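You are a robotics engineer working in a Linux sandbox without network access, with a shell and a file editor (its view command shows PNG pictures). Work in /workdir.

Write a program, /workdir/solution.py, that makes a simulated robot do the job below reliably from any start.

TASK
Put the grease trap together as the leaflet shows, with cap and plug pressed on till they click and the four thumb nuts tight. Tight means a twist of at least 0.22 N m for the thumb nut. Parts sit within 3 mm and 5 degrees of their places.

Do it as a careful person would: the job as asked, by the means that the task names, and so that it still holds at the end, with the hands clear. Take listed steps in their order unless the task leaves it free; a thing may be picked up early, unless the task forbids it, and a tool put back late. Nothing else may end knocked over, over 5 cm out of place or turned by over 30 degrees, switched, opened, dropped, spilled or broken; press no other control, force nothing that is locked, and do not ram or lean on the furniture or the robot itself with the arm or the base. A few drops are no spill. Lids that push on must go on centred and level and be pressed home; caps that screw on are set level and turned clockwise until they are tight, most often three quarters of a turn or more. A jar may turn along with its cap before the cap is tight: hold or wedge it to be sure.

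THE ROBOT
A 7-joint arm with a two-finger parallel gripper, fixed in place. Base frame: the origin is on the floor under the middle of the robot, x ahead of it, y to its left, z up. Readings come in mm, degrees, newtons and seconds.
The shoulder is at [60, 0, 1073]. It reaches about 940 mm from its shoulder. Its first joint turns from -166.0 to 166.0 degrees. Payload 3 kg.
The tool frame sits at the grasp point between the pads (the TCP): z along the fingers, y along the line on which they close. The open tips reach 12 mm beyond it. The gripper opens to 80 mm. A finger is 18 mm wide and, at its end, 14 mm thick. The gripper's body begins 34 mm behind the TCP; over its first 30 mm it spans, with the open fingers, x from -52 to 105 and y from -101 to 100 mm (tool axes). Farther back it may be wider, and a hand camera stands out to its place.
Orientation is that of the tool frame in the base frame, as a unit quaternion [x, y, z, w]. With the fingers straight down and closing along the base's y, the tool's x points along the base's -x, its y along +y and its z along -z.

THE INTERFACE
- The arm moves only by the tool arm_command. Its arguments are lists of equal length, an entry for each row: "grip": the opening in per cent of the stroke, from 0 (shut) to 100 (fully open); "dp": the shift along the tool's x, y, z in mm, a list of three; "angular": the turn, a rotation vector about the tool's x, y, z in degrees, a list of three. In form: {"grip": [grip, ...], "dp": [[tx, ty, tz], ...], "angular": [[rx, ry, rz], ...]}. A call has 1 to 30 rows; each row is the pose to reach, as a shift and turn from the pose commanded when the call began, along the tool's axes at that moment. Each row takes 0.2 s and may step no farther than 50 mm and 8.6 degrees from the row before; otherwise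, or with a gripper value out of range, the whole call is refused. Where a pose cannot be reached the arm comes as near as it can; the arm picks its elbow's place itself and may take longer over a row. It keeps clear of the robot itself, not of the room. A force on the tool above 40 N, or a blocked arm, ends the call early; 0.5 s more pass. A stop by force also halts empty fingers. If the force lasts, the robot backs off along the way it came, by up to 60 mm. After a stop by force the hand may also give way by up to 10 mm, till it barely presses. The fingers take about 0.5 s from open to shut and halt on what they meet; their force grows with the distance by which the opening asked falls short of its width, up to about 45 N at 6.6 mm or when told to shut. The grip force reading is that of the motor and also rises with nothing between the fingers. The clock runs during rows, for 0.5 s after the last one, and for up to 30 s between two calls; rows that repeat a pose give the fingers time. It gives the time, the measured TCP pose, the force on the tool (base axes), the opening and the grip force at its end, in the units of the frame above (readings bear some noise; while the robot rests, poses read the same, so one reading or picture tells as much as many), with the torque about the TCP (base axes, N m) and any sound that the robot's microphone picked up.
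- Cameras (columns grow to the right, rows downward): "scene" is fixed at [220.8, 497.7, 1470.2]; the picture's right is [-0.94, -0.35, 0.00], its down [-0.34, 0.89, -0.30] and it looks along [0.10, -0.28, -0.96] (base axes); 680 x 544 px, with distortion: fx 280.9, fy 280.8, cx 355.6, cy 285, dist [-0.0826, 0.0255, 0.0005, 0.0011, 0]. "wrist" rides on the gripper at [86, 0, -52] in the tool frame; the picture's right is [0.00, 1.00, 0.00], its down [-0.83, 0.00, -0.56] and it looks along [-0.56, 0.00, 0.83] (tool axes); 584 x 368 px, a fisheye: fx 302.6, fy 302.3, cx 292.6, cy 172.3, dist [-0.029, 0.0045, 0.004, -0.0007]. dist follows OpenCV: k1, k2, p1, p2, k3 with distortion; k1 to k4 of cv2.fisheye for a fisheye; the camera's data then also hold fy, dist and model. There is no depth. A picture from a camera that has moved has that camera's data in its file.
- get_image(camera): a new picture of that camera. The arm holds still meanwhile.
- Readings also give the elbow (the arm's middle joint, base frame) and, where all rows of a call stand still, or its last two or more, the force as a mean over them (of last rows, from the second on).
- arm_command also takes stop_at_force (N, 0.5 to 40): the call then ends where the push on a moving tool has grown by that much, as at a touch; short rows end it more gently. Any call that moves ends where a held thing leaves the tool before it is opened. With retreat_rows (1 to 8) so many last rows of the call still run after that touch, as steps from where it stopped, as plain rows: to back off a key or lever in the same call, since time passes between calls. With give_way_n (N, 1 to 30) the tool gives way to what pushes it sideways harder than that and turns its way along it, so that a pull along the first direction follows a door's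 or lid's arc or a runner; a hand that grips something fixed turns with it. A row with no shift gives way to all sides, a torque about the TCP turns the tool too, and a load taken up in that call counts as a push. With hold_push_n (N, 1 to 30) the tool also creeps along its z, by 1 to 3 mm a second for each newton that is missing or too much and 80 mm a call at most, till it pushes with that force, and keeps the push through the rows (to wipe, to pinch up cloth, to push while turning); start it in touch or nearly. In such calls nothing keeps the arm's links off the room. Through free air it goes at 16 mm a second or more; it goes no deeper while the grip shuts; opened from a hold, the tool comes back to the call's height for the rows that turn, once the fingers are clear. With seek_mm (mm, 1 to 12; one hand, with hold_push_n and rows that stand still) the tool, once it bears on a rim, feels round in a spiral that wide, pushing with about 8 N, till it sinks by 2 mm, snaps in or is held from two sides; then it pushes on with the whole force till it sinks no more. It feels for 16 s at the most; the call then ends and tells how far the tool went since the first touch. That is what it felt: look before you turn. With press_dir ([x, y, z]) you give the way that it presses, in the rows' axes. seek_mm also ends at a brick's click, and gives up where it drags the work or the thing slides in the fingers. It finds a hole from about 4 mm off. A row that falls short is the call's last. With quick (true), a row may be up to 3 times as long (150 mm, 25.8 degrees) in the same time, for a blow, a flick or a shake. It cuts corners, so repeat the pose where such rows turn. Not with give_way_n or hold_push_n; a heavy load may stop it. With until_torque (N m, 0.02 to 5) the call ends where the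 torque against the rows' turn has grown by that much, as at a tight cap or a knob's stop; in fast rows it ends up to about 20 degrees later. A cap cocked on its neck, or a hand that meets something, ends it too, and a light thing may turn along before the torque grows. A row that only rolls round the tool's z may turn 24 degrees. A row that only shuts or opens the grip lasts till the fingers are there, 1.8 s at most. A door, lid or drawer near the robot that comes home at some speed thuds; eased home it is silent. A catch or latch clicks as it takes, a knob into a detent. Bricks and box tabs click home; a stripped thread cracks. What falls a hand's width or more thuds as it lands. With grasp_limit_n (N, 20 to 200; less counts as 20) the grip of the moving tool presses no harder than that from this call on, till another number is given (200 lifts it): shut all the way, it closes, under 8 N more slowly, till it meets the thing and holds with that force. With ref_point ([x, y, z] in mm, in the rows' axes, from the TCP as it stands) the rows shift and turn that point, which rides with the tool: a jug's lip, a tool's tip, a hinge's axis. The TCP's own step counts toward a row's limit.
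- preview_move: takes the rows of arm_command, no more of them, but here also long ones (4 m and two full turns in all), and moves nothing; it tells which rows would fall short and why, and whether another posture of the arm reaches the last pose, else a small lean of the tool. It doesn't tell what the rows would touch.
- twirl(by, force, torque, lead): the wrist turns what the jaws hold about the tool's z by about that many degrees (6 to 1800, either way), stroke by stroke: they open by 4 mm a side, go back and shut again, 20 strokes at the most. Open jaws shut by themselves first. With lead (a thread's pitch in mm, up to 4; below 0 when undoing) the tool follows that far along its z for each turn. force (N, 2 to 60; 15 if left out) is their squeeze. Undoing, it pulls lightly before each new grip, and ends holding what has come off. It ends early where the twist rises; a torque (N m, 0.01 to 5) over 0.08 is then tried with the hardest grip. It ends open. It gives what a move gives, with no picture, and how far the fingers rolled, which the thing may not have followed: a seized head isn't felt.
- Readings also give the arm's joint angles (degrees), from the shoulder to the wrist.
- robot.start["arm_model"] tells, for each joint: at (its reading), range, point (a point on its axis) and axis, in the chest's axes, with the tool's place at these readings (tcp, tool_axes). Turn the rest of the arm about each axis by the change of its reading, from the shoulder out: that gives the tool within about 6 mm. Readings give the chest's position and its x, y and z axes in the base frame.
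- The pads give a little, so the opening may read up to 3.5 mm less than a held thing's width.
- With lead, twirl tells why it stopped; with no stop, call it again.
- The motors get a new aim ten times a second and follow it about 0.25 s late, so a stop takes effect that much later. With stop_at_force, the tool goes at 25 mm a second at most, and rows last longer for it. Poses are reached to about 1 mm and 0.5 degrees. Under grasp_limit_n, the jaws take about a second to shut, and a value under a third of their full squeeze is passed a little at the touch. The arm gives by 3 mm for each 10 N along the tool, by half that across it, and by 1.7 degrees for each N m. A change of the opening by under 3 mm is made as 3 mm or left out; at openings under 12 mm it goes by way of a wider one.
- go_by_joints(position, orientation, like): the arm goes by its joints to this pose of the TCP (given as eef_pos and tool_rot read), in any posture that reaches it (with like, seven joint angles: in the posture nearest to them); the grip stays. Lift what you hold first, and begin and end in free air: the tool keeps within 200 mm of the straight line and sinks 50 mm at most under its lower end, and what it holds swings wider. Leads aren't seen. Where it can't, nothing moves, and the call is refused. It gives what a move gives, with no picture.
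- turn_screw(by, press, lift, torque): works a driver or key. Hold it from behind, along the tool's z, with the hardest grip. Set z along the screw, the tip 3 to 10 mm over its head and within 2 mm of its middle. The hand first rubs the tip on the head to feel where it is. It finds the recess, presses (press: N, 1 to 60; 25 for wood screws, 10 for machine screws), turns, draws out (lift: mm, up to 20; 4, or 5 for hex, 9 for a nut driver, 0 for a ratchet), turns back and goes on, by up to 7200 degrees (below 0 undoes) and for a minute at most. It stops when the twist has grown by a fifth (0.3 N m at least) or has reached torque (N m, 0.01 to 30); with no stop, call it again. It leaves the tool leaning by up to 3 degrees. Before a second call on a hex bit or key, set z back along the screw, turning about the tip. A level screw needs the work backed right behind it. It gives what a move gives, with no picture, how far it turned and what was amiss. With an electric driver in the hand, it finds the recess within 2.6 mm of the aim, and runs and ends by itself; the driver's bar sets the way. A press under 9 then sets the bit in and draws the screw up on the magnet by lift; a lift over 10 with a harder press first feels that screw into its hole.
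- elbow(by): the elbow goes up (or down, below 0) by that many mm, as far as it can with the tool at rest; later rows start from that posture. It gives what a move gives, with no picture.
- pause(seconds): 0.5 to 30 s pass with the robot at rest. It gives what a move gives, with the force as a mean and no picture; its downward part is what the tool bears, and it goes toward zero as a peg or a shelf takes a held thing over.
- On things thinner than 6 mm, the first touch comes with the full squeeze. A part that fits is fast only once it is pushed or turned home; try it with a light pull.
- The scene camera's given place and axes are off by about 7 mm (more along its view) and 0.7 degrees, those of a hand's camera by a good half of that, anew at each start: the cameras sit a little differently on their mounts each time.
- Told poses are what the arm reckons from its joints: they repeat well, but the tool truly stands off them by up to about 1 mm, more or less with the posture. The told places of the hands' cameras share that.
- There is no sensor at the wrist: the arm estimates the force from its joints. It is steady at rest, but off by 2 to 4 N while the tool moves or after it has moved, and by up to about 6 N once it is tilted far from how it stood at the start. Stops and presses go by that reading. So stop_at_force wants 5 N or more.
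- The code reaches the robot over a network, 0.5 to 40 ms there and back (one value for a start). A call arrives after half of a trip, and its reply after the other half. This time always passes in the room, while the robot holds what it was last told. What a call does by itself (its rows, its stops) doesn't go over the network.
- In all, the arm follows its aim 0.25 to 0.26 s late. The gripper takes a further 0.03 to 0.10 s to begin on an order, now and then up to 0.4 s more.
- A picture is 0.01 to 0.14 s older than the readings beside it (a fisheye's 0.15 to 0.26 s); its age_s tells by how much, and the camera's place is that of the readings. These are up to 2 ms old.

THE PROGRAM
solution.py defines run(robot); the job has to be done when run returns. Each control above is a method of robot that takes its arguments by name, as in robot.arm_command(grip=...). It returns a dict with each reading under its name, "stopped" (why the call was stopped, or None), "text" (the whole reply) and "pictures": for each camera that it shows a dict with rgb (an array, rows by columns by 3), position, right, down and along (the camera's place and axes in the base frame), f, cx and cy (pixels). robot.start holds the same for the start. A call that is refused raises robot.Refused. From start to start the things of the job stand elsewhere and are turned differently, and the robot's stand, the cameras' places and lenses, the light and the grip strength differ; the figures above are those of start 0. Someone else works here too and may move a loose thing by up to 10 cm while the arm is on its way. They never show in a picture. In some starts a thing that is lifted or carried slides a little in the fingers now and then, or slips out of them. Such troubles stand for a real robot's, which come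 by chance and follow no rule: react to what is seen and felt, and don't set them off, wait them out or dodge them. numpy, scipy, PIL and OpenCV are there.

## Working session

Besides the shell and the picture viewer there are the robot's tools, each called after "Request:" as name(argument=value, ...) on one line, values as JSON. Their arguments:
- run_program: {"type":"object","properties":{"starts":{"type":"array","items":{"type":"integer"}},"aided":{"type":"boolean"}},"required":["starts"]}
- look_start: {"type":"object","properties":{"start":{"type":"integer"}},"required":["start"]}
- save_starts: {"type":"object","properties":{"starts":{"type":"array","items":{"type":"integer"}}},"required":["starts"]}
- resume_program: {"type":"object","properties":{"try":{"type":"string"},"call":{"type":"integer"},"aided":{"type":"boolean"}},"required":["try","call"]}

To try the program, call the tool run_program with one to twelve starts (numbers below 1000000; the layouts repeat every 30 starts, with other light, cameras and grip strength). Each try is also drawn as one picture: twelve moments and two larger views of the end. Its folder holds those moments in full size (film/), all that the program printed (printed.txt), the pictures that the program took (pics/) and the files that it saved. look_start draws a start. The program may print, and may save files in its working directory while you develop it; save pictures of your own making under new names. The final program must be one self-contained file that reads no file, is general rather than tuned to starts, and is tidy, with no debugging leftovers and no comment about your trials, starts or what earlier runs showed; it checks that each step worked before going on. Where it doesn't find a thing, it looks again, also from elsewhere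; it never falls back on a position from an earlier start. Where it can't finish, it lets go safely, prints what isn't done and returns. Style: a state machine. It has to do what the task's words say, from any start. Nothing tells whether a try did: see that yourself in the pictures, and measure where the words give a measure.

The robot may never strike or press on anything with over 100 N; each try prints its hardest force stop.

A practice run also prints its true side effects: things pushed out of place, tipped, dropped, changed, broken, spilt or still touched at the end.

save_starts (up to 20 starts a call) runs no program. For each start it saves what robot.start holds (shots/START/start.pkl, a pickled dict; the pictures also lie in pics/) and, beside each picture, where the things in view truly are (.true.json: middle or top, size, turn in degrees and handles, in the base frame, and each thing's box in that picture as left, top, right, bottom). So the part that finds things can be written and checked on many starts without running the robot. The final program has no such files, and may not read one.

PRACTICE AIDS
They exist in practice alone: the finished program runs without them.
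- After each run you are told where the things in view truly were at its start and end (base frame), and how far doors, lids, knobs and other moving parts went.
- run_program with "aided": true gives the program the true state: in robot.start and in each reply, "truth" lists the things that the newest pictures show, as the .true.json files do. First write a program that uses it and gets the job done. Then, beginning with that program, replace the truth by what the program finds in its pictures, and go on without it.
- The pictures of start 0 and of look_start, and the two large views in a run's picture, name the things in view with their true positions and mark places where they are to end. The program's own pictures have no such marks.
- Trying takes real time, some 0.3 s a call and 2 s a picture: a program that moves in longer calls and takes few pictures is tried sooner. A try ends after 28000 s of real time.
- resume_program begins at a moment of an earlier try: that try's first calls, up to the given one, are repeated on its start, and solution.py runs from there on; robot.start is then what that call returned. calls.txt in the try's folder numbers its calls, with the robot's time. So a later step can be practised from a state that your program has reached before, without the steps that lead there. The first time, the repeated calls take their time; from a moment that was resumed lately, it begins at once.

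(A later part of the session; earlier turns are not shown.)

```bash
cd /workdir; cat src/f_job.py
```

```text
# ---------------------------------------------------------------- the job

AWKWARD = 8.0                # a washer that would cost more to take is towed to a better place first


class Stuck(Exception):
    """The job can't be taken any further."""


def viewpoints(point, height, back):
    """Poses from which the hand's camera has a point in view, each from another side."""
    poses = []
    for spin in (0, 90, -60, 45, 135, -30, 180):
        ahead = yawed(azimuth(point) + spin)[:, 0]
        pose = drawn_in((at_height(point - back * ahead, height), hand_axes(bearing(ahead))), WRIST_FAR - 10)
        if in_reach(pose) and apart(pose[0], SHOULDER) > 280 and (point - pose[0]) @ ahead > back - 40:
            poses.append(pose)
    return poses or [from_polar([azimuth(point), 300, height, 180, 0, 0])]


class Job:
    """A state machine: each state is a method that does its share and returns the next state."""

    def __init__(self, robot):
        self.robot, self.arm, self.bench = robot, Arm(robot), Bench()
        self.mount = np.zeros(6)
        self.steps = []              # what is still to do
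        self.tries = Counter()
        self.views = []              # the pictures in which the trap, and later the part at hand, was measured
        self.grasp = None
        self.held = None             # the part's pose in the tool's frame, while it is in the hand
        self.yaws = None             # the held part's turns about its seat
        self.thread = None           # of the nut that was turned last

    def run(self):
        state = self.survey
        try:
            while state:
                state = self.advance(state)
        except (Stuck, self.robot.Refused) as trouble:
            self.give_up(trouble)

    def advance(self, state):
        try:
            return state()
        except Slipped:
            return self.lost

    @property
    def step(self):
        return self.steps[0]

    @property
    def kind(self):
        return self.steps[0].kind

    def attempt(self, what, limit):
        """Counts the attempts at something within the present step, up to a limit."""
        key = what, *self.steps[:1]
        self.tries[key] += 1
        if self.tries[key] > limit:
            raise Stuck(f"{limit} attempts to {what} have failed")
        return self.tries[key]

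    # ---- moving and looking

    def safe_height(self):
        return OVER_ALL + max(15.0, np.linalg.norm(self.held[0]) if self.held else 0.0)

    def travel(self, pose, exactly=True):
        """Goes to a pose, passing over all that stands on the bench."""
        for extra in (0, 0, 50):
            stopped = self.arm.travel(pose, self.safe_height() + extra)
            if (stopped or not self.held) and self.arm.straighten(self.safe_height() + 55):
                stopped = self.arm.travel(pose, self.safe_height() + extra)
            if not stopped or (stopped == SHORT and not exactly):
                return
        raise Stuck("the arm's way is blocked")

    def look(self):
        picture = self.robot.get_image(camera="wrist")["pictures"]["wrist"]
        return View(picture, self.arm.pose[0], self.arm.opening, self.mount)

    def look_at(self, point, variant=0, height=1040.0, back=70.0):
        poses = viewpoints(point, max(height, self.safe_height()), back)
        poses = [pose for pose in poses if not self.bench.hides(carry(pose, CAMERA_PLACE), point)] or poses
        self.travel(poses[variant % len(poses)], exactly=False)
        return self.hide_held(self.look())

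    def hide_held(self, view):
        if self.held:
            view.hide(carry(compose(view.tool, self.held), corners(*self.kind.extent + [[-3], [3]])))
        return view

    def track_trap(self, view):
        """Corrects the trap's pose from a picture; False if that doesn't show it where it was."""
        edges, rise = (rim_edges, 0.0) if self.bench.wanted(LID) else (lid_edges, LID_Z)
        fit = Fit([view], edges, shifted(self.bench.trap, UP * rise), (2, 2, 0, 0, 0, 0.7), (5, 3, 2))
        if fit.support > 0.6 and fit.shown > 0.12:
            self.bench.trap = shifted(fit.pose, -UP * rise)
            return True
        return False

    def locate_trap(self):
        """Looks at the trap from above, and follows it if it has been moved."""
        for variant in range(6):
            old = self.bench.trap
            view = self.look_at(old[0], variant, 1060.0 + 40 * (variant > 0))
            kind, z = (TRAP, TABLE) if self.bench.wanted(LID) else (LID, TABLE + LID_Z)
            for (place, axes), score in sightings(kind, view, z, 0.0 if self.steps else 6.0):
                if score > 0.6 and apart(place, old[0]) < 170:
                    self.bench.trap = standing(*place[:2], wrap(bearing(axes[:, 0]), bearing(old[1][:, 0]) - 90, 180))
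                    if not self.steps:
                        return
                    break
            if self.track_trap(view) and apart(self.bench.trap[0], old[0]) < 5:
                return
        raise Stuck("the trap isn't to be seen")

    def measure(self, thing):
        """Looks at a loose thing from two sides; False if it isn't there."""
        self.views = [self.look_at(thing.middle, 2 * thing.visits + side) for side in (0, 1)]
        for view in self.views:
            self.bench.note(view)
        return thing.confirm(self.views, thing.kind in self.bench.astray) and thing in self.bench.things

    def measure_held(self, view):
        """Corrects the part's pose in the hand from a picture; False if it has slid too far to tell."""
        expected = compose(view.tool, self.held)
        if self.kind in (CAP, PLUG, WASHER, NUT):
            fit = Fit([view], hub_edges if self.kind is NUT else self.kind.edges, expected, (3, 1, 0, 0, 0, 0), (8, 5, 2.5))
            return fit.support > 0.35 and apart(fit.pose[0], expected[0]) < 3.0
        freedom = (4, 4, 4, 3, 3, 3) if self.kind is LID or self.grasp.roll else (4, 1, 4, 1, 4, 1)
        for tip, sag in [(t, s) for s in (0, 6) for t in (0, 4, -4, 9, -9)]:
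            guess = compose(view.tool, compose((np.array([0.0, 0.0, sag]), turn([0, tip, 0])), self.held))
            fit = Fit([view], self.kind.edges, guess, freedom, (10, 6, 4, 2.5))
            if fit.support > 0.68:
                self.held = compose(inverse(view.tool), fit.pose)
                return True
        return False

    def shows_seated(self, view, step):
        target = step.target(self.bench.trap)
        fit = fit_part(step.kind, [view], target, 1.0, 3.0)
        return fit.support > (0.3 if step.kind in PLATES else 0.48) and np.linalg.norm(fit.pose[0] - target[0]) < 3.5

    def in_place(self, step):
        """Whether a picture from one of several sides shows a step's part on its seat."""
        for variant in range(3):
            view = self.look_at(step.target(self.bench.trap)[0], variant, 1010.0, 30.0)
            if step.kind is not LID and not self.track_trap(view):
                self.locate_trap()
            elif self.shows_seated(view, step):
                return True
        return False

    def over_seat(self):
        return compose(self.arm.pose, self.held)[0][2] - TABLE - self.step.seat[2]

    def let_go(self):
        if self.held:
            self.bench.last_foot = compose(self.arm.pose, self.held)[0]
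        self.arm.least_opening, self.held, self.yaws = 0.0, None, None
        self.arm.send([self.arm.pose])
        self.arm.grip(self.kind.width + JAW_PLAY)

    def withdraw(self, grasp):
        self.arm.along([pose for pose in grasp.way_out() if pose[0][2] > self.arm.aim[0][2]] or [self.arm.aim], 20)

    # ---- states: getting to know the bench

    def survey(self):
        """Looks round for the trap's rim, from farther out if the near views leave a doubt."""
        least = 0.85 - 0.1 * self.attempt("find the trap", 3)
        self.views, seen = [], []
        for angle, radius in [(a, 370) for a in (100, 70, 40, 10, -20)] + [(a, 560) for a in (-10, 20, 50, 80)]:
            self.travel(from_polar([angle, radius, 1080, 0, 0, 0]), exactly=False)
            self.views.append(self.look())
            seen += sightings(TRAP, self.views[-1], TABLE, 6.0)
            pose, score = max(seen, key=lambda sighting: sighting[1], default=(None, 0.0))
            if len(self.views) >= 5 and score > least:
                self.bench.trap = standing(*pose[0][:2], bearing(pose[1][:, 0]))
                return self.calibrate
        return self.survey

    def calibrate(self):
        """Finds the camera's error and the trap's pose together, from views all round the empty trap."""
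        self.attempt("measure the trap", 4)
        centre, views = self.bench.trap[0], []
        for spin, back, height in ((90, 60, 1060), (-90, 60, 1060), (0, 60, 1060), (0, 0, 965)):
            ahead = yawed(azimuth(centre) + spin)[:, 0]
            pose = at_height(centre - back * ahead, height), hand_axes(bearing(ahead))
            self.travel(drawn_in(pose, WRIST_FAR - 4), exactly=False)
            views.append(self.look())
        rough = Fit(views, rim_edges, self.bench.trap, (9, 9, 0, 0, 0, 3), (14, 9, 6, 4, 3), np.zeros(6))
        ends = [spun(rough.pose, angle) for angle in (0, 180)]
        socket = ring(20.7, [SOCKET[2]], SOCKET)
        blue = [np.mean([np.nan_to_num(view.read("is blue", carry(end, socket)[None])) for view in views]) for end in ends]
        fit = Fit(views, empty_trap_edges, ends[np.argmax(blue)], (9, 9, 0, 0, 0, 3), (10, 6, 4, 3, 2), np.zeros(6))
        if np.ptp(blue) < 0.15 or min(map(fit.support_in, views)) < 0.5:
            with suppress(Stuck):
                self.locate_trap()
                return self.calibrate
            return self.survey
        self.mount, self.bench.trap = fit.change[6:], fit.pose
        for view in self.views + views[:3]:
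            view.remount(self.mount)
            self.bench.note(view)
        self.steps = leaflet(self.bench.trap)
        return self.find

    def search(self):
        """Looks over the bench, place by place, till a new part of the wanted kind shows, upright or not."""
        bench, variant = self.bench, self.attempt("search for it", 3) - 1
        bench.astray.add(self.kind)
        places = [from_polar([azimuth(bench.trap[0]) + a, r, TABLE, 0, 0, 0])[0] for r in (400, 620, 800) for a in (-50, -25, 0, 22, 44)]
        places += list(carry(bench.trap, [(0, 0, LID_Z), (210, 0, 0), (-210, 0, 0), (0, 160, 0), (0, -160, 0)]))
        while places:
            places.sort(key=lambda place: apart(place, self.arm.pose[0]))
            bench.note(self.look_at(places.pop(0), variant))
            if any(thing.belief > SURE and not thing.visits for thing in bench.ranked(self.kind)):
                return self.find
        for thing in bench.things:
            thing.visits = 0
        return self.find

    def gather(self):
        """While the pipe is still loose: has it tow out any washer that lies too far behind the trap for the hand."""
        bench = self.bench
        if self.attempt("gather the washers", 4) == 1:
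            for side in (-100, 100):
                bench.note(self.look_at(bench.trap[0] + yawed(azimuth(bench.trap[0])) @ [180, side, 0]))
        for washer in bench.found(WASHER) if self.tries["gather the washers", self.step] < 4 else []:
            far = apart(washer.middle, SHOULDER) > 760
            if far and self.measure(washer) and awkwardness(bench, washer) > AWKWARD:
                self.steps.insert(0, Step(PIPE, tuple(carry(inverse(bench.trap), washer.pose[0] + 3 * UP)), tows=washer))
                break
        return self.bring if self.held else self.find

    # ---- states: fetching a part

    def find(self):
        """Picks one of the wanted parts, those on the lid first and fallen ones last, and plans how to take it."""
        fresh = [thing for thing in self.bench.ranked(self.kind) if thing.visits < 4]
        things = [thing for thing in fresh[:self.bench.wanted(self.kind)] if thing.belief > SURE]
        if not things and (not fresh or self.attempt("follow a faint sighting", 18) % 6 == 1):
            return self.search
        self.attempt("find it", 30)
        things = [t for t in things if t.level >= ON_LID] or [t for t in things if not t.fallen] or things or fresh[:1]
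        choice = plan_grasp(self.step, self.bench, things) if len(things) > 1 else None
        thing = choice.thing if choice else things[0]
        self.grasp = plan_grasp(self.step, self.bench, [thing]) if self.measure(thing) else None
        return self.approach if self.grasp else self.find

    def approach(self):
        """Goes down to just over the part, and looks whether it is still there."""
        thing, way = self.grasp.thing, self.grasp.way_out(HOVER)
        self.arm.gap = self.kind.width + JAW_PLAY
        self.travel(way[-1], exactly=False)
        if self.arm.along(way[::-1], 12, stop_at_force=12):
            return self.back_off
        view, play = self.look(), float(tilt(thing.pose) > 0.1)
        fit = fit_part(self.kind, [view] + (self.views if self.kind in PLATES else []), thing.pose, 5.0, 2 * play, 5 * play)
        if fit.support_in(view) < 0.5 or apart(fit.pose[0], thing.pose[0]) > 7:
            return self.back_off
        thing.pose = fit.pose
        return self.take

    def take(self):
        arm, grasp, kind = self.arm, self.grasp, self.kind
        way, skew = grasp.way_out(0.0, HOVER), np.sin(np.radians(grasp.roll))
        if arm.along(way[::-1], 4, stop_at_force=10):
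            return self.back_off
        arm.grip(0.0)
        askew = abs(skew) + (0.0 if grasp.thing.fallen else np.sin(np.radians(tilt(grasp.thing.pose))))
        if not max(kind.width - 5, kind.width / 2) < arm.opening < kind.width + 2.5 + 25 * askew:
            self.let_go()
            return self.back_off
        arm.least_opening, arm.sounds = kind.width / 2, ""
        place, axes = grasp.held()
        self.held = place - (arm.pose[0] - way[0][0]) @ way[0][1] * [1, 0, 1], axes
        self.bench.taken(grasp.thing)
        # Jaws that lean sideways tilt a plate; the hand yields by as much, so that its stand stays where it is.
        give = -kind.hold * skew * (kind in PLATES) * at_height(way[0][1][:, 1], 0.0)
        way, rest = ([drawn_in(shifted(pose, give)) for pose in part] for part in (way, grasp.way_out(HOVER)))
        if arm.along(way, 5, stop_at_force=25) not in (None, SHORT):
            return self.leave
        stopped = arm.along(rest, 25)
        return self.set_down if grasp.aside or stopped not in (None, SHORT) else self.bring

    def leave(self):
        """The part doesn't come free: lowers it again, and lets go."""
        self.arm.line(self.grasp.pose(), 3, stop_at_force=10)
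        self.let_go()
        self.attempt("lift it", 3)
        self.bench.things.append(self.grasp.thing)
        return self.back_off

    def back_off(self):
        self.grasp.thing.failed.append(self.grasp.pose())
        self.bench.astray.add(self.kind)
        self.withdraw(self.grasp)
        return self.find if self.bench.possible(self.grasp.thing) else self.retake

    def set_down(self):
        """Stands the part on the bench, to take it afresh."""
        self.stand_on_bench()
        self.attempt("get a good hold of it", 8)
        self.locate_trap()
        return self.find

    def lower(self, plan):
        """Lowers the held part as planned till it touches; False if the arm doesn't get there."""
        arm, kind = self.arm, self.kind
        if kind.period:
            way = [compose(pose, compose(plan.held(), inverse(self.held))) for pose in plan.way_out()]
        else:
            lowest = carry(compose(plan.pose(), self.held), kind.body)[:, 2].min()
            way = [shifted(pose, UP * (plan.thing.level - lowest)) for pose in plan.way_out()]
        way = [drawn_in(pose) for pose in way]
        if arm.aim[0][2] > way[-1][0][2] - 5 or apart(arm.aim[0], way[0][0]) > 100:
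            self.travel(way[-1], exactly=False)
        way = [pose for pose in way[::-1] if pose[0][2] <= arm.aim[0][2] + 1] or [arm.aim]
        stopped = (arm.along(way[:-2] or [arm.aim], 12, stop_at_force=10)
                   or arm.along(way[-2:] + [shifted(way[-1], -UP * 4)], 3, stop_at_force=7))
        return stopped != SHORT or arm.pose[0][2] < way[-1][0][2] + 8

    def stand_on_bench(self):
        for _ in range(4):
            kind, plan = self.kind, plan_set_down(self.bench, self.grasp)
            plan.thing.failed.append(plan.pose())
            if self.lower(plan):
                middle = middle_of(kind, compose(self.arm.pose, self.held))
                self.let_go()
                pose = plan.thing.pose if kind.period else standing(*middle[:2], z=plan.thing.level)
                self.bench.things.append(Thing(kind, pose, 1.5))
                return self.withdraw(plan)
        raise Stuck("there is no place to put it down")

    def lost(self):
        """The part has slipped out of the fingers: it may have fallen onto its seat, or onto the bench."""
        where = self.arm.pose[0]
        self.let_go()
        self.attempt("keep hold of it", 5)
        self.bench.astray.add(self.kind)
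        if apart(where, self.grasp.thing.pose[0]) < 90:
            self.withdraw(self.grasp)
        self.bench.note(self.look_at(at_height(where, TABLE), height=1080.0))
        if apart(where, self.step.target(self.bench.trap)[0]) > (190 if self.kind.period else 70):
            return self.find
        return self.retake if self.step.early or self.step.tows else self.check

    def retake(self):
        """Takes hold again of a part that has stopped short of its place or askew; if it isn't there, it has fallen off."""
        count, step, bench = self.attempt("fit it", 4), self.step, self.bench
        target = step.target(bench.trap)
        self.views = [self.look_at(target[0], side, 1040.0, 30.0) for side in (0, 1)]
        fits = [fit_part(step.kind, self.views, shifted(target, UP * over), 6.0, 6.0, 5.0) for over in np.arange(0, step.hover, 11)]
        for view in self.views if step.kind.period else []:
            fits += [fit for fit in askew_fits(step.kind, view, self.views, target[0][2]) if apart(fit.pose[0], target[0]) < 150]
        fit = best_of(fits)
        bench.astray.add(step.kind)
        for view in self.views:
            bench.note(view)
        if fit.support < 0.55:
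            return self.find
        bench.things.append(Thing(step.kind, fit.pose, 1.5))
        self.grasp = plan_grasp(step, bench, bench.things[-1:])
        if self.grasp and step.kind.lobes and count == 2:    # only on the bench does it show whether it is upside down
            self.grasp.aside = True
        return self.approach if self.grasp else self.find

    # ---- states: fitting a part

    def hand(self, over):
        return hand_at(self.step, self.bench.trap, self.held, self.yaws[0], over)

    def can_place(self):
        cost, self.yaws = plan_placing(self.step, self.bench, self.held, None if self.yaws is None else self.yaws[0])
        return cost < 100

    def bring(self):
        """Holds the part over its seat, and looks at how it sits in the hand and where the trap is."""
        if not self.can_place():
            return self.set_down
        self.travel(drawn_in(self.hand(self.step.hover)))
        view = self.look()
        may_retake = self.kind not in PLATES and self.tries["get a good hold of it", self.step] < 4
        if not self.measure_held(view) and may_retake:
            return self.set_down
        if self.kind is not LID and not self.step.tows and not self.track_trap(self.hide_held(view)):
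            self.locate_trap()
        if self.kind is NUT and not (self.shows_seated(view, self.washer_step()) or self.in_place(self.washer_step())):
            return self.step_back
        if not self.can_place():
            return self.set_down
        hover = drawn_in(self.hand(self.step.hover))
        if apart(hover[0], self.arm.aim[0]) > 12 or angle_between(hover, self.arm.aim) > 8:
            self.travel(hover)
        self.arm.line(hover, 4)
        return self.tow if self.step.tows else self.insert

    def washer_step(self):
        return next(step for step in self.bench.done if step.kind is WASHER and step.seat[:2] == self.step.seat[:2])

    def step_back(self):
        """The washer has left the nut's stud: puts the nut down, to fit the washer again first."""
        self.stand_on_bench()
        self.attempt("keep its washer on the stud", 3)
        self.steps.insert(0, self.washer_step())
        self.bench.done.remove(self.step)
        self.bench.astray.add(WASHER)
        self.bench.note(self.look_at(self.step.target(self.bench.trap)[0]))
        return self.find

    def tow(self):
        """Feels the pipe down over the washer, and draws that along."""
        arm, washer, start = self.arm, self.step.tows, self.hand(0.0)
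        route = plan_towing(self.bench, washer, start, self.held)
        arm.line(shifted(start, UP * 14), 12, stop_at_force=10)
        for offset in [0 * UP] + [yawed(angle + 18 * r)[:, 0] * r for r in (1.8, 3.4) for angle in range(0, 360, 60)]:
            arm.along([shifted(start, offset + UP * 11), shifted(start, offset - UP)], 2, stop_at_force=6)
            if self.over_seat() < 2.5:
                arm.along([shifted(pose, offset) for pose in route], 8, stop_at_force=12)
                washer.pose = standing(*compose(arm.pose, self.held)[0][:2])
                break
            arm.line(shifted(arm.aim, UP * 5), 3)
        arm.line(drawn_in(shifted(arm.aim, UP * 30)), 8)
        self.steps.pop(0)
        self.yaws = None
        return self.gather

    def seated(self):
        """Whether the held part is down; a plate that has slid in the fingers gets there sooner than expected."""
        play = 22.0 if self.kind in PLATES else {NUT: 1.6, CAP: 3.0, PLUG: 3.0}.get(self.kind, 5.0)
        return self.over_seat() < self.step.early + play

    def push_down(self, force):
        if not self.seated():
            self.arm.line(shifted(self.arm.aim, UP * (self.step.early - 4 - self.over_seat())), 3, stop_at_force=force)

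    def insert(self):
        step, arm = self.step, self.arm
        arm.along([self.hand(step.hover - 10), self.hand(step.early - 4)], 3, stop_at_force=8)
        self.push_down(8)
        if not self.seated():
            arm.send([arm.aim] * 5, hold_push_n=8, seek_mm=4, press_dir=(-UP @ arm.aim[1]).tolist())
            self.push_down(6)
        if self.kind in PLATES and not self.seated() and self.over_seat() < 105:
            arm.grip(self.kind.width + JAW_PLAY)    # a plate that is askew in its guides comes straight when it is let go
            arm.grip(0.0)
            self.push_down(8)
        if self.kind is NUT:
            return self.screw if 4.5 < self.over_seat() < 11.5 else self.draw_out
        return self.release if self.seated() else self.draw_out

    def draw_out(self):
        self.arm.line(drawn_in(shifted(self.arm.aim, UP * (self.step.hover - self.over_seat()))), 8)
        count = self.attempt("seat it", 6)
        if self.kind is LID or (self.kind not in PLATES and count % 2 == 0):
            return self.set_down
        self.locate_trap()
        return self.bring

    def release(self):
        self.let_go()
        self.arm.line(drawn_in(shifted(self.arm.aim, UP * 30)), 10)
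        return self.press if self.kind in PRESSED else self.check

    def press(self):
        """Pushes the part home with the finger tips, harder each time; a cap or a plug has to click."""
        arm, gap = self.arm, 14.0 if self.kind is PIPE else 0.0
        home = plan_press(self.step, self.bench, gap)
        above = drawn_in(shifted(home, UP * (self.step.early + 10)))
        pushes = (lambda: arm.along([shifted(home, -UP * 14)], 1.2, stop_at_force=30),
                  lambda: arm.send([arm.aim] * 15, hold_push_n=30),
                  lambda: arm.send([shifted(home, -UP * 18)] * 2))
        arm.gap = gap
        self.travel(above)
        for push in pushes:
            arm.along([shifted(home, UP * (self.step.early + 3))], 4, stop_at_force=10)
            push()
            down = arm.pose[0][2] - home[0][2] < 2.5
            arm.line(above, 8)
            if down and (self.kind is PIPE or "snap" in arm.sounds or "click" in arm.sounds):
                return self.check
        return self.retake

    def screw(self):
        """Runs the nut down loosely. None is tightened before all hold their washers, which the strain can throw off."""
        place, axes = self.step.target(self.bench.trap)
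        self.thread = Thread(self.arm, self.held, bearing(axes[:, 0]) + self.yaws, place[2])
        if self.thread.run_down(LOOSE_RUN):
            return self.release
        self.thread.undo()
        return self.draw_out

    def tighten(self):
        """Takes hold again of a nut that has been run down: one round makes all snug, the next makes them tight."""
        arm = self.arm
        nut = self.thread = self.step.thread
        self.attempt("tighten it", 3)
        if not self.in_place(self.step):
            return self.tighten
        arm.gap = NUT.width + JAW_PLAY
        nut.foot, nut.angle = at_height(self.step.target(self.bench.trap)[0], nut.foot[2]), nut.first
        above = drawn_in(shifted(nut.hand(nut.first), UP * 30))
        self.travel(above)
        if not arm.line(nut.hand(nut.first), 4, stop_at_force=10):
            arm.grip(0.0)
        turned = abs(arm.opening - NUT.width) < 5 and nut.turn_on()
        self.let_go()
        arm.line(drawn_in(shifted(arm.aim, UP * 30)), 10)
        return self.check if turned else self.tighten

    def check(self):
        if not self.in_place(self.step):
            return self.tighten if self.step.thread else self.retake
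        step = self.steps.pop(0)
        self.bench.done += [] if step.thread else [step]
        if step.kind is NUT and not self.thread.tight:
            x, y, _ = carry(inverse(self.bench.trap), self.thread.foot)
            self.steps.append(Step(NUT, (x, y, step.seat[2]), thread=self.thread))
        for thing in self.bench.things:
            thing.visits = 0
        if not self.steps:
            return self.finish
        return self.tighten if self.step.thread else self.gather if self.kind is PIPE else self.find

    def finish(self):
        self.clear_hand()
        print("The grease trap is together.")

    def clear_hand(self):
        self.arm.line(drawn_in(shifted(self.arm.aim, UP * max(1080 - self.arm.aim[0][2], 0.0))), 30)

    def give_up(self, trouble):
        with suppress(Stuck, Slipped, self.robot.Refused):
            if self.held:
                self.stand_on_bench()
        self.arm.grip(min(self.arm.opening + JAW_PLAY, STROKE))
        self.clear_hand()
        left = [("tighten the " if step.thread else "fit the ") + step.kind.name for step in self.steps if not step.tows]
        print(f"Not finished: {trouble}. Still to do: {', '.join(left) or 'everything'}.")


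def run(robot):
    Job(robot).run()
```

```bash
cd /workdir; cat src/a_base.py src/d_arm.py; cat dev/dlog.py; cat dev/ev.sh; cat dev/tr.py
```

```text
"""Puts the grease trap together: plates, basket, dip pipe, cap, lid, plug, washers, thumb nuts.

Lengths are in mm and angles in degrees. A pose is a pair (position, axes) in the base frame.
"""
from collections import Counter
from contextlib import suppress
from dataclasses import dataclass, field, replace

import cv2
import numpy as np
from scipy.spatial.transform import Rotation

TABLE = 740.0
UP = np.array([0.0, 0.0, 1.0])

# ---------------------------------------------------------------- geometry


def unit(v):
    v = np.asarray(v, float)
    return v / np.linalg.norm(v, axis=-1, keepdims=True)


def turn(vector):
    return Rotation.from_rotvec(vector, degrees=True).as_matrix()


def rotvec(axes):
    return Rotation.from_matrix(axes).as_rotvec(degrees=True)


def yawed(angle):
    c, s = np.cos(np.radians(angle)), np.sin(np.radians(angle))
    return np.array([[c, -s, 0.0], [s, c, 0.0], [0.0, 0.0, 1.0]])


def bearing(v):
    return float(np.degrees(np.arctan2(v[1], v[0])))


def wrap(angle, low=-180.0, period=360.0):
    return (angle - low) % period + low


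def tilt(pose):
    return float(np.degrees(np.arccos(np.clip(pose[1][2, 2], -1, 1))))


def angle_between(a, b):
    return float(np.degrees(np.arccos(np.clip((np.trace(a[1].T @ b[1]) - 1) / 2, -1, 1))))


def at_height(p, z):
    return np.array([p[0], p[1], z], float)


def apart(p, q):
    return float(np.hypot(p[0] - q[0], p[1] - q[1]))


def compose(a, b):
    return a[0] + a[1] @ b[0], a[1] @ b[1]


def inverse(a):
    return -a[1].T @ a[0], a[1].T


def carry(pose, points):
    """Points given in the frame of a pose, in the frame that the pose is given in."""
    return np.asarray(points, float) @ pose[1].T + pose[0]


def standing(x, y, yaw=0.0, z=TABLE):
    return np.array([x, y, z], float), yawed(yaw)


def shifted(pose, by):
    return pose[0] + by, pose[1]


def spun(pose, angle):
    return pose[0], pose[1] @ yawed(angle)


# ---------------------------------------------------------------- the arm

SHOULDER = np.array([60.0, 0.0, 1073.0])
FINGERS_DOWN = np.diag([-1.0, 1.0, -1.0])
UPPER_ARM, FOREARM = 326.6, 392.8
WRIST_BACK, WRIST_SIDE = 207.0, 88.0    # from the TCP to the point where the wrist joints cross
WRIST_NEAR, WRIST_FAR = 215.0, 716.5    # how far from the shoulder that point can be
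SPIN_RANGE = (-113.0, 203.0)            # the hand's heading, counted from straight outwards
STROKE = 80.0
SHORT = "out of reach"                  # what a reply says of a row that fell short


def hand_axes(heading, pitch=0.0, roll=0.0):
    """Fingers down, the camera looking towards heading; pitch swings the tips that way, roll to its left."""
    return yawed(heading) @ turn([roll, 0, 0]) @ turn([0, -pitch, 0]) @ FINGERS_DOWN


def azimuth(p):
    return bearing(p - SHOULDER)


def wrist_distance(pose):
    back = pose[0] - WRIST_BACK * pose[1][:, 2] - SHOULDER
    along = back @ pose[1][:, 2]
    return float(np.hypot(along, np.sqrt(max(back @ back - along ** 2, 0.0)) - WRIST_SIDE))


def to_polar(pose):
    """A pose as azimuth, radius, height, spin and lean, in which a straight line is a good way to go."""
    angle = azimuth(pose[0])
    axes = yawed(-angle) @ pose[1] @ FINGERS_DOWN
    hinge = np.cross(UP, axes[:, 2])
    size = np.linalg.norm(hinge)
    lean = hinge * np.degrees(np.arctan2(size, axes[2, 2])) / max(size, 1e-9)
    spin = wrap(bearing((turn(-lean) @ axes)[:, 0]), -135.0)
    return np.array([angle, apart(pose[0], SHOULDER), pose[0][2], spin, lean[0], lean[1]])


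def from_polar(c):
    p = at_height(SHOULDER, c[2]) + yawed(c[0])[:, 0] * c[1]
    return p, yawed(c[0]) @ turn([c[4], c[5], 0.0]) @ yawed(c[3]) @ FINGERS_DOWN


def in_reach(pose):
    """The nearer the wrist, the steeper the forearm, and the less the fingers can lean outwards."""
    distance, (spin, _, inwards) = wrist_distance(pose), to_polar(pose)[3:]
    return WRIST_NEAR <= distance <= WRIST_FAR and SPIN_RANGE[0] <= spin <= SPIN_RANGE[1] and inwards >= 10 - distance / 8


def drawn_in(pose, limit=WRIST_FAR):
    """The pose, brought just as much nearer to the robot as the arm's length asks for."""
    for _ in range(6):
        excess = wrist_distance(pose) - limit
        if excess <= 0:
            break
        pose = shifted(pose, -yawed(azimuth(pose[0]))[:, 0] * (excess + 0.05))
    return pose


def in_steps(way, step, step_angle):
    """Poses along way(0..1), easing in and out, no farther apart than the steps."""
    for count in range(1, 400):
        share = np.arange(count + 1) / count
        if count > 3:
            share = 0.4 * share + 0.3 * (1 - np.cos(np.pi * share))
        poses = [way(s) for s in share]
        if all(np.linalg.norm(b[0] - a[0]) <= step and angle_between(a, b) <= step_angle for a, b in zip(poses, poses[1:])):
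            break
    return poses[1:]


def straight(a, b, step=40.0, step_angle=8.0):
    swing = rotvec(a[1].T @ b[1])
    return in_steps(lambda s: (a[0] + (b[0] - a[0]) * s, a[1] @ turn(swing * s)), step, step_angle)


def round_the_robot(a, b, step=45.0):
    first, last = to_polar(a), to_polar(b)
    return in_steps(lambda s: drawn_in(from_polar(first + (last - first) * s)) if 0 < s < 1 else (b if s else a), step, 8.2)


class Slipped(Exception):
    """What the jaws held has left them."""


class Arm:
    """Sends poses in the base frame as rows, and keeps track of the pose that is commanded."""

    def __init__(self, robot):
        self.robot = robot
        self.sounds = ""             # what the microphone has picked up
        self.gap = STROKE
        self.least_opening = 0.0     # shut jaws that read less have lost what they held
        self.read(robot.start)
        self.aim = self.pose

    def read(self, reply):
        self.reply = reply
        self.pose = np.array(reply["eef_pos"], float), Rotation.from_quat(reply["tool_rot"]).as_matrix()
        self.twist = reply["wrist_torque"][2]
        self.opening = reply["opening"]
        self.sounds += str(reply.get("heard") or "")
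        return reply

    def send(self, poses, **options):
        """Goes through the poses; tells why it didn't get to the last one, or None."""
        poses = straight(self.aim, poses[0], 48.0, 25.0 if options.get("quick") else 8.4) + poses[1:]
        for first in range(0, len(poses), 30):
            rows = poses[first:first + 30]
            origin, axes = self.aim
            reply = self.read(self.robot.arm_command(
                grip=[100.0 * self.gap / STROKE] * len(rows),
                dp=[(axes.T @ (p - origin)).tolist() for p, _ in rows],
                angular=[rotvec(axes.T @ r).tolist() for _, r in rows], **options))
            stopped = reply["stopped"] or (SHORT if SHORT in reply["text"] else None)
            self.aim = self.pose if stopped or "hold_push_n" in options else rows[-1]
            if self.least_opening and not self.gap and (self.opening < self.least_opening or "left the tool" in str(stopped)):
                raise Slipped
            if stopped:
                return stopped
        return None

    def straighten(self, height):
        """Brings an elbow that has wandered off to a side back over the arm's line, at a height; tells if it did."""
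        joints = self.reply["joint angles"]
        if abs(joints[2]) < 20:
            return False
        self.line(drawn_in(shifted(self.aim, UP * max(height - self.aim[0][2], 0.0))))
        angle, _, _, spin, _, _ = to_polar(self.aim)
        like = [angle, joints[1] * np.cos(np.radians(joints[2])), 0.0, joints[3], 0.0, joints[5], -spin]
        try:
            self.read(self.robot.go_by_joints(position=self.aim[0].tolist(), like=like,
                                              orientation=Rotation.from_matrix(self.aim[1]).as_quat().tolist()))
        except self.robot.Refused:
            self.aim = self.pose
        return True

    def line(self, pose, step=40.0, **options):
        return self.send(straight(self.aim, pose, step), **options)

    def along(self, poses, step, **options):
        """Goes through the poses in rows no longer than the step."""
        rows = []
        for a, b in zip([self.aim] + poses, poses):
            swing = rotvec(a[1].T @ b[1])
            count = int(max(np.linalg.norm(b[0] - a[0]) / step, np.linalg.norm(swing) / 8.0)) + 1
            rows += [(a[0] + (b[0] - a[0]) * k / count, a[1] @ turn(swing * k / count)) for k in range(1, count + 1)]
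        return self.send(rows + rows[-1:], **options)

    def grip(self, gap):
        self.gap = gap
        self.send([self.aim])

    def travel(self, pose, height, step=45.0):
        """Up to the height, round the robot, and down to the pose."""
        lift = drawn_in(shifted(self.aim, UP * max(height - self.aim[0][2], 0.0)))
        above = drawn_in(shifted(pose, UP * max(height - pose[0][2], 0.0)))
        poses = []
        for a, b, way in ((self.aim, lift, straight), (lift, above, round_the_robot), (above, pose, straight)):
            if np.linalg.norm(a[0] - b[0]) > 0.2 or not np.allclose(a[1], b[1], atol=2e-3):
                poses += way(a, b, step)
        return self.send(poses + [pose] * 2)

# ---- development logging
import pickle,time,sys as _sys,traceback,builtins
np.set_printoptions(precision=1,suppress=True,linewidth=200)
_LOG=open('log.txt','w')
def print(*a): builtins.print(*a,file=_LOG,flush=True)
_KN=('time_s','eef_pos','tool_rot','ft_force','wrist_torque','opening','grasp_force','joint angles','elbow','chest position','chest axes','mean force','stops so far',"joints allow a turn about the tool's z of")
_G=dict(n=0,calls=0,state='',job=None)
_TEST={}
_read=Arm.read
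def _read2(self,o):
    r=_read(self,o); _G['calls']+=1
    ex=[l[:150] for l in o['text'].split('\n') if l.split(':')[0] not in _KN and 'as much as was asked' not in l and not l.startswith('truth')]
    if ex: print('      >>',o['time_s'],self.pose[0],np.array(o['ft_force']),'open',o['opening'],ex)
    return r
Arm.read=_read2
def _look(self):
    o=self.robot.get_image(camera='wrist'); pic=o['pictures']['wrist']; a=self.arm; _G['n']+=1; _G['calls']+=1
    name=f"v{_G['n']:03d}_{_G['state']}"; P=dict(pic); P['rgb']=cv2.imencode('.png',pic['rgb'])[1]
    pickle.dump(dict(pic=P,p=a.pose[0],quat=a.reply['tool_rot'],opening=a.opening,truth=o.get('truth'),mount=self.mount,trap=self.bench.trap,held=self.held,kind=self.kind.name if self.steps else None,seat=self.step.seat if self.steps else None,
        things=[(t.kind.name,t.pose,t.belief) for t in self.bench.things],vacant=[(t.kind.name,t.pose,t.belief) for t in self.bench.vacant],done=len(self.bench.done),astray=[k.name for k in self.bench.astray]),open(name+'.pkl','wb'))
    print('    look',name,a.pose[0],'spin %.0f'%to_polar(a.pose)[3],'err',a.pose[0]-a.aim[0],'q3',a.reply['joint angles'][2])
    if o.get('truth') and self.held:
        T=[t for t in o['truth'] if self.kind.name.split()[-1] in t['name'] and np.linalg.norm(np.array(t['centre'])-a.pose[0])<100]
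        for t in T: print('      truth held',carry(inverse(compose(a.pose,self.held)),t['centre']),t['tilt'],t['name'])
    if o.get('truth') and self.steps and (self.kind in self.bench.astray or _G['state']=='gather') and not _G['state'] in ('search','bring'):
        for t in o['truth']:
            if ('washer' if _G['state']=='gather' else self.kind.name.split()[-1]) in t['name']: print('      truth',t['name'],t['centre'],'tilt',t['tilt'],'local',carry(inverse(self.bench.trap),t['centre']))
    return View(pic,a.pose[0],a.opening,self.mount)
Job.look=_look
_fit=Fit.__init__
def _fit2(self,*a,**k):
    _fit(self,*a,**k); f=_sys._getframe(1); who=f.f_code.co_name
    if who in ('track_trap','measure_held','calibrate'): print('      fit',who,self.change[:6],'sup %.2f shown %.2f'%(self.support,self.shown),*([self.change[6:].round(2).tolist()] if self.mount is not None else []))
    elif who=='support_in': print('      view sup %.2f'%self.support)
Fit.__init__=_fit2
def _wrapfit(fn):
    def g(*a,**k):
        r=fn(*a,**k); who=_sys._getframe(1).f_code.co_name
        if who not in ('sightings','<genexpr>'): print('     ',fn.__name__,who,r.pose[0],'tilt %.0f'%tilt(r.pose),r.change[:6],'sup %.2f shown %.2f'%(r.support,r.shown))
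        return r
    return g
fit_part=_wrapfit(fit_part); fit_fallen=_wrapfit(fit_fallen)
_note=Bench.note
def _note2(self,view):
    old={id(t):t.belief for t in self.things}; _note(self,view)
    print('      noted',*[f'{t.kind.name.split()[0][:4]}({t.pose[0][0]:.0f},{t.pose[0][1]:.0f}{"F"*t.fallen}{"L"*int(t.level>850)}){t.belief:.2f}' for t in self.things if t.belief!=old.get(id(t)) and max(t.belief,old.get(id(t),0))>.15])
Bench.note=_note2
_swing=Thread.swing
def _swing2(self,angle,step,**o):
    r=_swing(self,angle,step,**o); a=self.arm
    print(f'      load {self.load():.2f} turned {self.turned:.0f} step {step:.0f} t {a.reply["time_s"]} F',np.array(a.reply['ft_force']),'open',a.opening,'d',compose(a.pose,self.held)[0]-self.foot,'da %.1f'%wrap(bearing(compose(a.pose,self.held)[1][:,0])-self.angle)); return r
Thread.swing=_swing2
_SUM=[]
class _Rob:
    """practice only: lets go of a carried part at a random row, to try the recoveries"""
    def __init__(s,robot,job): s.r,s.job,s.fuse,s.left=robot,job,None,list(_TEST.get('drops',())); s.rng=np.random.default_rng(int(robot.start['pictures']['wrist']['rgb'].astype(int).sum())+_TEST.get('seed',0))
    def __getattr__(s,k): return getattr(s.r,k)
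    def arm_command(s,**k):
        j=s.job; a=j.arm
        if j.steps and j.held and j.kind.name in s.left and _G['state'] in ('take','bring') and not j.step.tows and not k.get('stop_at_force') and not a.gap:
            if s.fuse is None: s.fuse=int(s.rng.integers(3,21))
            n=len(k['dp'])
            if s.fuse<n or _G['state']=='bring':
                i=max(min(s.fuse,n-2),0); s.fuse=None; s.left.remove(j.kind.name); _SUM.append('FORCED:'+j.kind.name)
                m=min(i+4,n); g=100*(j.kind.width+8)/STROKE
                o=s.r.arm_command(grip=[0.0]*i+[g]*(m-i),dp=k['dp'][:m],angular=k['angular'][:m])
                a.read(o); a.aim=a.pose
                a.read(s.r.arm_command(grip=[0.0],dp=[[0,0,0]],angular=[[0,0,0]]))
                raise Slipped
            s.fuse-=n
        return s.r.arm_command(**k)
def _trim(self):
    if _TEST.get('only') and self.steps and not _G.get('trimmed'):
        _G['trimmed']=1; names=list(_TEST['only']); keep=[]
        for st in self.steps:
            if st.kind.name in names: names.remove(st.kind.name); keep.append(st)
        self.steps=keep
    if _TEST.get('only'): self.steps=[st for st in self.steps if not st.thread]
def _run(self):
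    state=self.survey; t0=time.time()
    if _TEST: self.arm.robot=_Rob(self.robot,self)
    while state:
        try:
            _trim(self)
            if _G.get('trimmed') and not self.steps: state=self.finish
            _G['state']=n=state.__name__; a=self.arm
            extra=''
            if n=='approach': g=self.grasp; extra=f"at {g.thing.pose[0]} tilt {tilt(g.thing.pose):.0f} pitch {g.pitch} roll {g.roll} off {g.offset:.0f} slant {g.slant} swerve {g.swerve} aside {g.aside} spin {to_polar(g.pose())[3]:.0f} room {g.room(g.way_out(),self.bench.obstacles(g.thing)):.0f}"
            if n in ('bring','set_down'): extra=f"held {self.held[0]} open {a.opening} F {np.array(a.reply['ft_force'])}"
            if n in ('release','screw','draw_out'): extra=f"over {self.over_seat():.1f} F {np.array(a.reply['ft_force'])} xy {carry(inverse(self.step.target(self.bench.trap)),compose(a.pose,self.held)[0])[:2]}"
            if n=='check': extra=f'sounds {a.sounds}'
            if n=='lost': extra=f'at {a.pose[0]} local {carry(inverse(self.bench.trap),a.pose[0])}'
            if n in ('set_down','lost','draw_out','back_off','search','retake','step_back','tow','leave') or n=='tighten' and self.tries['tighten it',self.step]: _SUM.append(n+':'+self.kind.name.split()[0])
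            print(f"[{a.reply['time_s']:.0f}s c{_G['calls']} {time.time()-t0:.0f}r] {n} {self.kind.name if self.steps else ''} {extra}")
            state=self.advance(state)
        except Exception as trouble:
            if not isinstance(trouble,Stuck): print(traceback.format_exc())
            self.give_up(trouble); state=None; _SUM.append('STUCK:'+repr(trouble))
            if len(self.steps)>1 and self.kind is not LID and sum('STUCK' in x for x in _SUM)<(6 if _TEST else 3):
                if self.step.tows or self.step.thread: self.steps.pop(0)
                else:
                    for _ in range(2 if self.kind is PIPE else 1): self.bench.done.append(self.steps.pop(0))
                self.held=self.yaws=None; self.arm.least_opening=0; state=self.tighten if self.step.thread else self.find
    builtins.print('SUMMARY',round(time.time()-t0),'r',self.arm.reply['time_s'],'s',' '.join(_SUM),'left',len(self.steps))
    print('SUMMARY',round(time.time()-t0),'r',self.arm.reply['time_s'],'s',' '.join(_SUM),'left',len(self.steps))
Job.run=_run
_attempt=Job.attempt
def _attempt2(self,what,limit):
    if _TEST.get('quick'): limit={'search for it':1,'find it':9}.get(what,limit)
    return _attempt(self,what,limit)
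Job.attempt=_attempt2
#!/bin/sh
# usage: ev.sh run from to : compact log between two call numbers
f=runs/$1/log.txt; [ -f $f ] || f=runs/$1/printed.txt
awk -v a=$2 -v b=$3 '/^\[[0-9]+s c/{split($2,x,"c");c=x[2]+0} c>=a&&c<=b' $f | grep -v "^      load " | cut -c1-${4:-210}
import pickle,glob,sys,numpy as np
# tr.py run [word]: prints each new truth position of things over a run
r=sys.argv[1]; words=sys.argv[2:]; last=[]
for f in sorted(glob.glob(f'/workdir/runs/{r}/v*.pkl')):
    d=pickle.load(open(f,'rb'))
    for t in d['truth'] or []:
        if words and not any(w in t['name'] for w in words): continue
        if np.linalg.norm(np.array(t['centre'])-d['p'])<90 and d['held']: continue
        if not any(l[0]==t['name'] and np.linalg.norm(np.subtract(t['centre'],l[1]))<2.5 and abs(t['tilt']-l[2])<3 for l in last):
            last.append((t['name'],t['centre'],t['tilt']))
            if 'survey' not in f and 'calib' not in f: print(f.split('/')[-1][:-4],t['name'],t['centre'],'tilt',t['tilt'])
```

```bash
cd /workdir; ls runs/033_start122 | head -30; grep -n "STATE\|state" runs/033_start122/log.txt | tail -80 | cut -c1-200
```

```text
calls.txt
film
film.png
log.txt
pics
printed.txt
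solution.py
v001_survey.pkl
v002_survey.pkl
v003_survey.pkl
v004_survey.pkl
v005_survey.pkl
v006_survey.pkl
v007_survey.pkl
v008_survey.pkl
v009_calibrate.pkl
v010_calibrate.pkl
v011_calibrate.pkl
v012_calibrate.pkl
v013_find.pkl
v014_find.pkl
v015_approach.pkl
v016_bring.pkl
v017_check.pkl
v018_find.pkl
v019_find.pkl
v020_approach.pkl
v021_bring.pkl
v022_check.pkl
v023_find.pkl
```

```bash
cd /workdir; grep -n "^\[" runs/033_start122/log.txt | awk '/washer|thumb/' | cut -c1-230 | head -90
```

```text
224:[550s c236 651r] find washer 
230:[558s c240 661r] approach washer at [157.  628.6 740. ] tilt 0 pitch -20 roll 0 off 0 slant 1 swerve 0 aside False spin 30 room 12
234:[570s c243 669r] take washer 
235:[574s c244 671r] back_off washer 
236:[577s c245 673r] find washer 
252:[587s c249 685r] approach washer at [157.  628.9 740. ] tilt 0 pitch -20 roll 0 off 0 slant 0 swerve 0 aside False spin 50 room 12
260:[599s c252 693r] take washer 
261:[610s c256 705r] bring washer held [-4.9  0.  15.2] open 24.0 F [2.6 0.9 0.1]
266:[615s c259 713r] insert washer 
267:[619s c260 720r] release washer over -0.2 F [-0.8  0.1  5.8] xy [-1.6  0.9]
268:[622s c263 725r] check washer sounds 
276:[630s c266 731r] find washer 
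292:[637s c270 739r] approach washer at [236.7 526.6 740. ] tilt 0 pitch 0 roll 0 off 0 slant 0 swerve 0 aside False spin 10 room 12
300:[650s c273 748r] take washer 
301:[657s c277 752r] back_off washer 
302:[660s c278 754r] find washer 
318:[672s c285 766r] find washer 
334:[686s c289 786r] approach washer at [298.5 553.4 740. ] tilt 0 pitch 12 roll 0 off 0 slant 1 swerve 0 aside False spin -20 room 11
342:[702s c292 796r] take washer 
343:[713s c296 808r] bring washer held [ 3.1  0.  14.9] open 24.0 F [ 0.6  3.3 -0.3]
348:[716s c299 814r] insert washer 
350:[724s c302 832r] release washer over 0.0 F [ 0.6  1.3 -0.1] xy [ 0.  -0.9]
351:[726s c305 836r] check washer sounds 
359:[728s c307 838r] find washer 
375:[737s c311 857r] approach washer at [389.6 460.5 740. ] tilt 0 pitch 12 roll 0 off 0 slant 1 swerve 0 aside False spin 0 room 11
383:[752s c314 866r] take washer 
384:[763s c318 876r] bring washer held [ 4.1  0.  14.5] open 24.8 F [1.6 3.3 0.4]
389:[767s c321 881r] insert washer 
391:[775s c324 902r] release washer over -0.3 F [0.8 0.4 3.4] xy [ 0.4 -1.2]
392:[778s c327 907r] check washer sounds 
400:[779s c329 909r] find washer 
416:[786s c333 921r] approach washer at [279.1 493.4 740. ] tilt 0 pitch -12 roll 0 off 0 slant 1 swerve 0 aside False spin 100 room 5
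424:[802s c336 931r] take washer 
425:[813s c340 940r] bring washer held [-3.9  0.  14.2] open 25.0 F [ 3.1  1.9 -1.5]
430:[818s c343 947r] insert washer 
431:[822s c344 953r] release washer over -0.5 F [0.7 1.  0.9] xy [0.6 0. ]
432:[825s c347 958r] check washer sounds 
440:[826s c349 960r] find thumb nut 
446:[837s c353 974r] approach thumb nut at [ 65.4 663.5 740. ] tilt 0 pitch 20 roll 0 off 0 slant 0 swerve 0 aside False spin 10 room 12
450:[850s c356 983r] take thumb nut 
451:[861s c360 992r] bring thumb nut held [ 8.2  0.  21.7] open 34.4 F [0.2 1.6 0.6]
457:[866s c363 998r] insert thumb nut 
459:[875s c366 1037r] screw thumb nut over 7.8 F [ 3.2  7.7 -0.3] xy [1.2 0.7]
503:[998s c451 1510r] release thumb nut over 1.5 F [-1.1 -2.1 -0.8] xy [0.8 0.6]
504:[1002s c454 1520r] check thumb nut sounds 
508:[1004s c456 1524r] find thumb nut 
514:[1012s c460 1534r] approach thumb nut at [217.3 592.2 740. ] tilt 0 pitch 0 roll 0 off 0 slant 0 swerve 0 aside False spin -20 room 12
518:[1024s c463 1545r] take thumb nut 
519:[1036s c467 1558r] bring thumb nut held [ 0.8  0.  23.4] open 34.2 F [ 2.6  3.1 -0.7]
525:[1045s c471 1572r] insert thumb nut 
526:[1048s c472 1582r] screw thumb nut over 7.3 F [2.7 3.3 1. ] xy [-0.6 -0.3]
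540:[1112s c498 1808r] release thumb nut over 0.7 F [ 3.   1.7 -0.6] xy [-0.3 -0.5]
541:[1115s c501 1813r] check thumb nut sounds 
545:[1120s c503 1817r] find thumb nut 
551:[1128s c507 1825r] approach thumb nut at [307.5 464.8 740. ] tilt 0 pitch 12 roll 0 off 0 slant 0 swerve 0 aside False spin 10 room 12
555:[1140s c510 1833r] take thumb nut 
556:[1151s c514 1842r] bring thumb nut held [ 4.6  0.  22.9] open 33.8 F [ 1.2  1.9 -0.2]
562:[1156s c517 1848r] insert thumb nut 
564:[1164s c521 1879r] screw thumb nut over 11.2 F [1.8 5.3 1.4] xy [1.8 1.6]
567:[1173s c523 1927r] draw_out thumb nut over 10.7 F [ 7.9 10.7  3.8] xy [1.7 1.6]
569:[1176s c525 1954r] lost thumb nut at [ 490.7  623.8 1001.4] local [ 55.7  39.6 261.4]
575:[1180s c529 1962r] retake thumb nut 
589:[1187s c533 1971r] find thumb nut 
601:[1203s c540 1987r] approach thumb nut at [543.5 242.1 740. ] tilt 0 pitch 8 roll 0 off 0 slant 0 swerve 0 aside False spin 10 room 12
608:[1218s c543 1996r] take thumb nut 
609:[1229s c547 2005r] bring thumb nut held [ 3.4  0.  23.3] open 33.8 F [3.9 1.8 0.3]
613:[1233s c549 2015r] set_down thumb nut held [ 3.4  0.  23.3] open 33.8 F [ 0.4 -0.1 11.9]
624:[1259s c559 2042r] find thumb nut 
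636:[1268s c563 2052r] approach thumb nut at [570.2 348.8 740. ] tilt 0 pitch 20 roll 0 off 0 slant 0 swerve 0 aside False spin 10 room 12
643:[1283s c566 2060r] take thumb nut 
644:[1295s c570 2070r] bring thumb nut held [ 7.8  0.  21.8] open 34.0 F [ 1.4  3.1 -1.4]
648:[1299s c572 2078r] set_down thumb nut held [ 7.8  0.  21.8] open 34.0 F [1.3 1.  8.1]
654:[1322s c580 2103r] find thumb nut 
666:[1329s c584 2112r] approach thumb nut at [570.9 349.7 740. ] tilt 0 pitch 20 roll 0 off 0 slant 0 swerve 0 aside False spin 10 room 12
673:[1344s c587 2125r] take thumb nut 
674:[1355s c591 2133r] bring thumb nut held [ 8.1  0.  21.2] open 34.8 F [ 3.1  2.3 -1.8]
678:[1358s c593 2139r] set_down thumb nut held [ 8.1  0.  21.2] open 34.2 F [1.1 2.8 7.6]
684:[1380s c601 2158r] find thumb nut 
696:[1388s c605 2167r] approach thumb nut at [570.7 350.4 740. ] tilt 0 pitch 20 roll 0 off 0 slant 0 swerve 0 aside False spin 10 room 12
703:[1403s c608 2175r] take thumb nut 
704:[1414s c612 2184r] bring thumb nut held [ 8.3  0.  21.6] open 34.2 F [ 1.   0.7 -2. ]
708:[1417s c614 2191r] set_down thumb nut held [ 8.3  0.  21.6] open 34.2 F [1.3 1.1 5.6]
714:[1441s c622 2215r] find thumb nut 
726:[1448s c626 2226r] approach thumb nut at [570.6 349.1 740. ] tilt 0 pitch 20 roll 0 off 0 slant 0 swerve 0 aside False spin 10 room 12
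733:[1464s c629 2236r] take thumb nut 
734:[1475s c633 2245r] bring thumb nut held [ 7.7  0.  21.7] open 34.2 F [ 0.8  2.9 -1.2]
740:[1479s c636 2258r] insert thumb nut 
742:[1500s c640 2384r] draw_out thumb nut over 32.7 F [2.  1.2 1.4] xy [-0.7  1.1]
743:[1501s c641 2388r] set_down thumb nut held [ 7.7  0.  21.7] open 34.0 F [1.5 0.3 5.5]
749:[1523s c649 2409r] find thumb nut 
```

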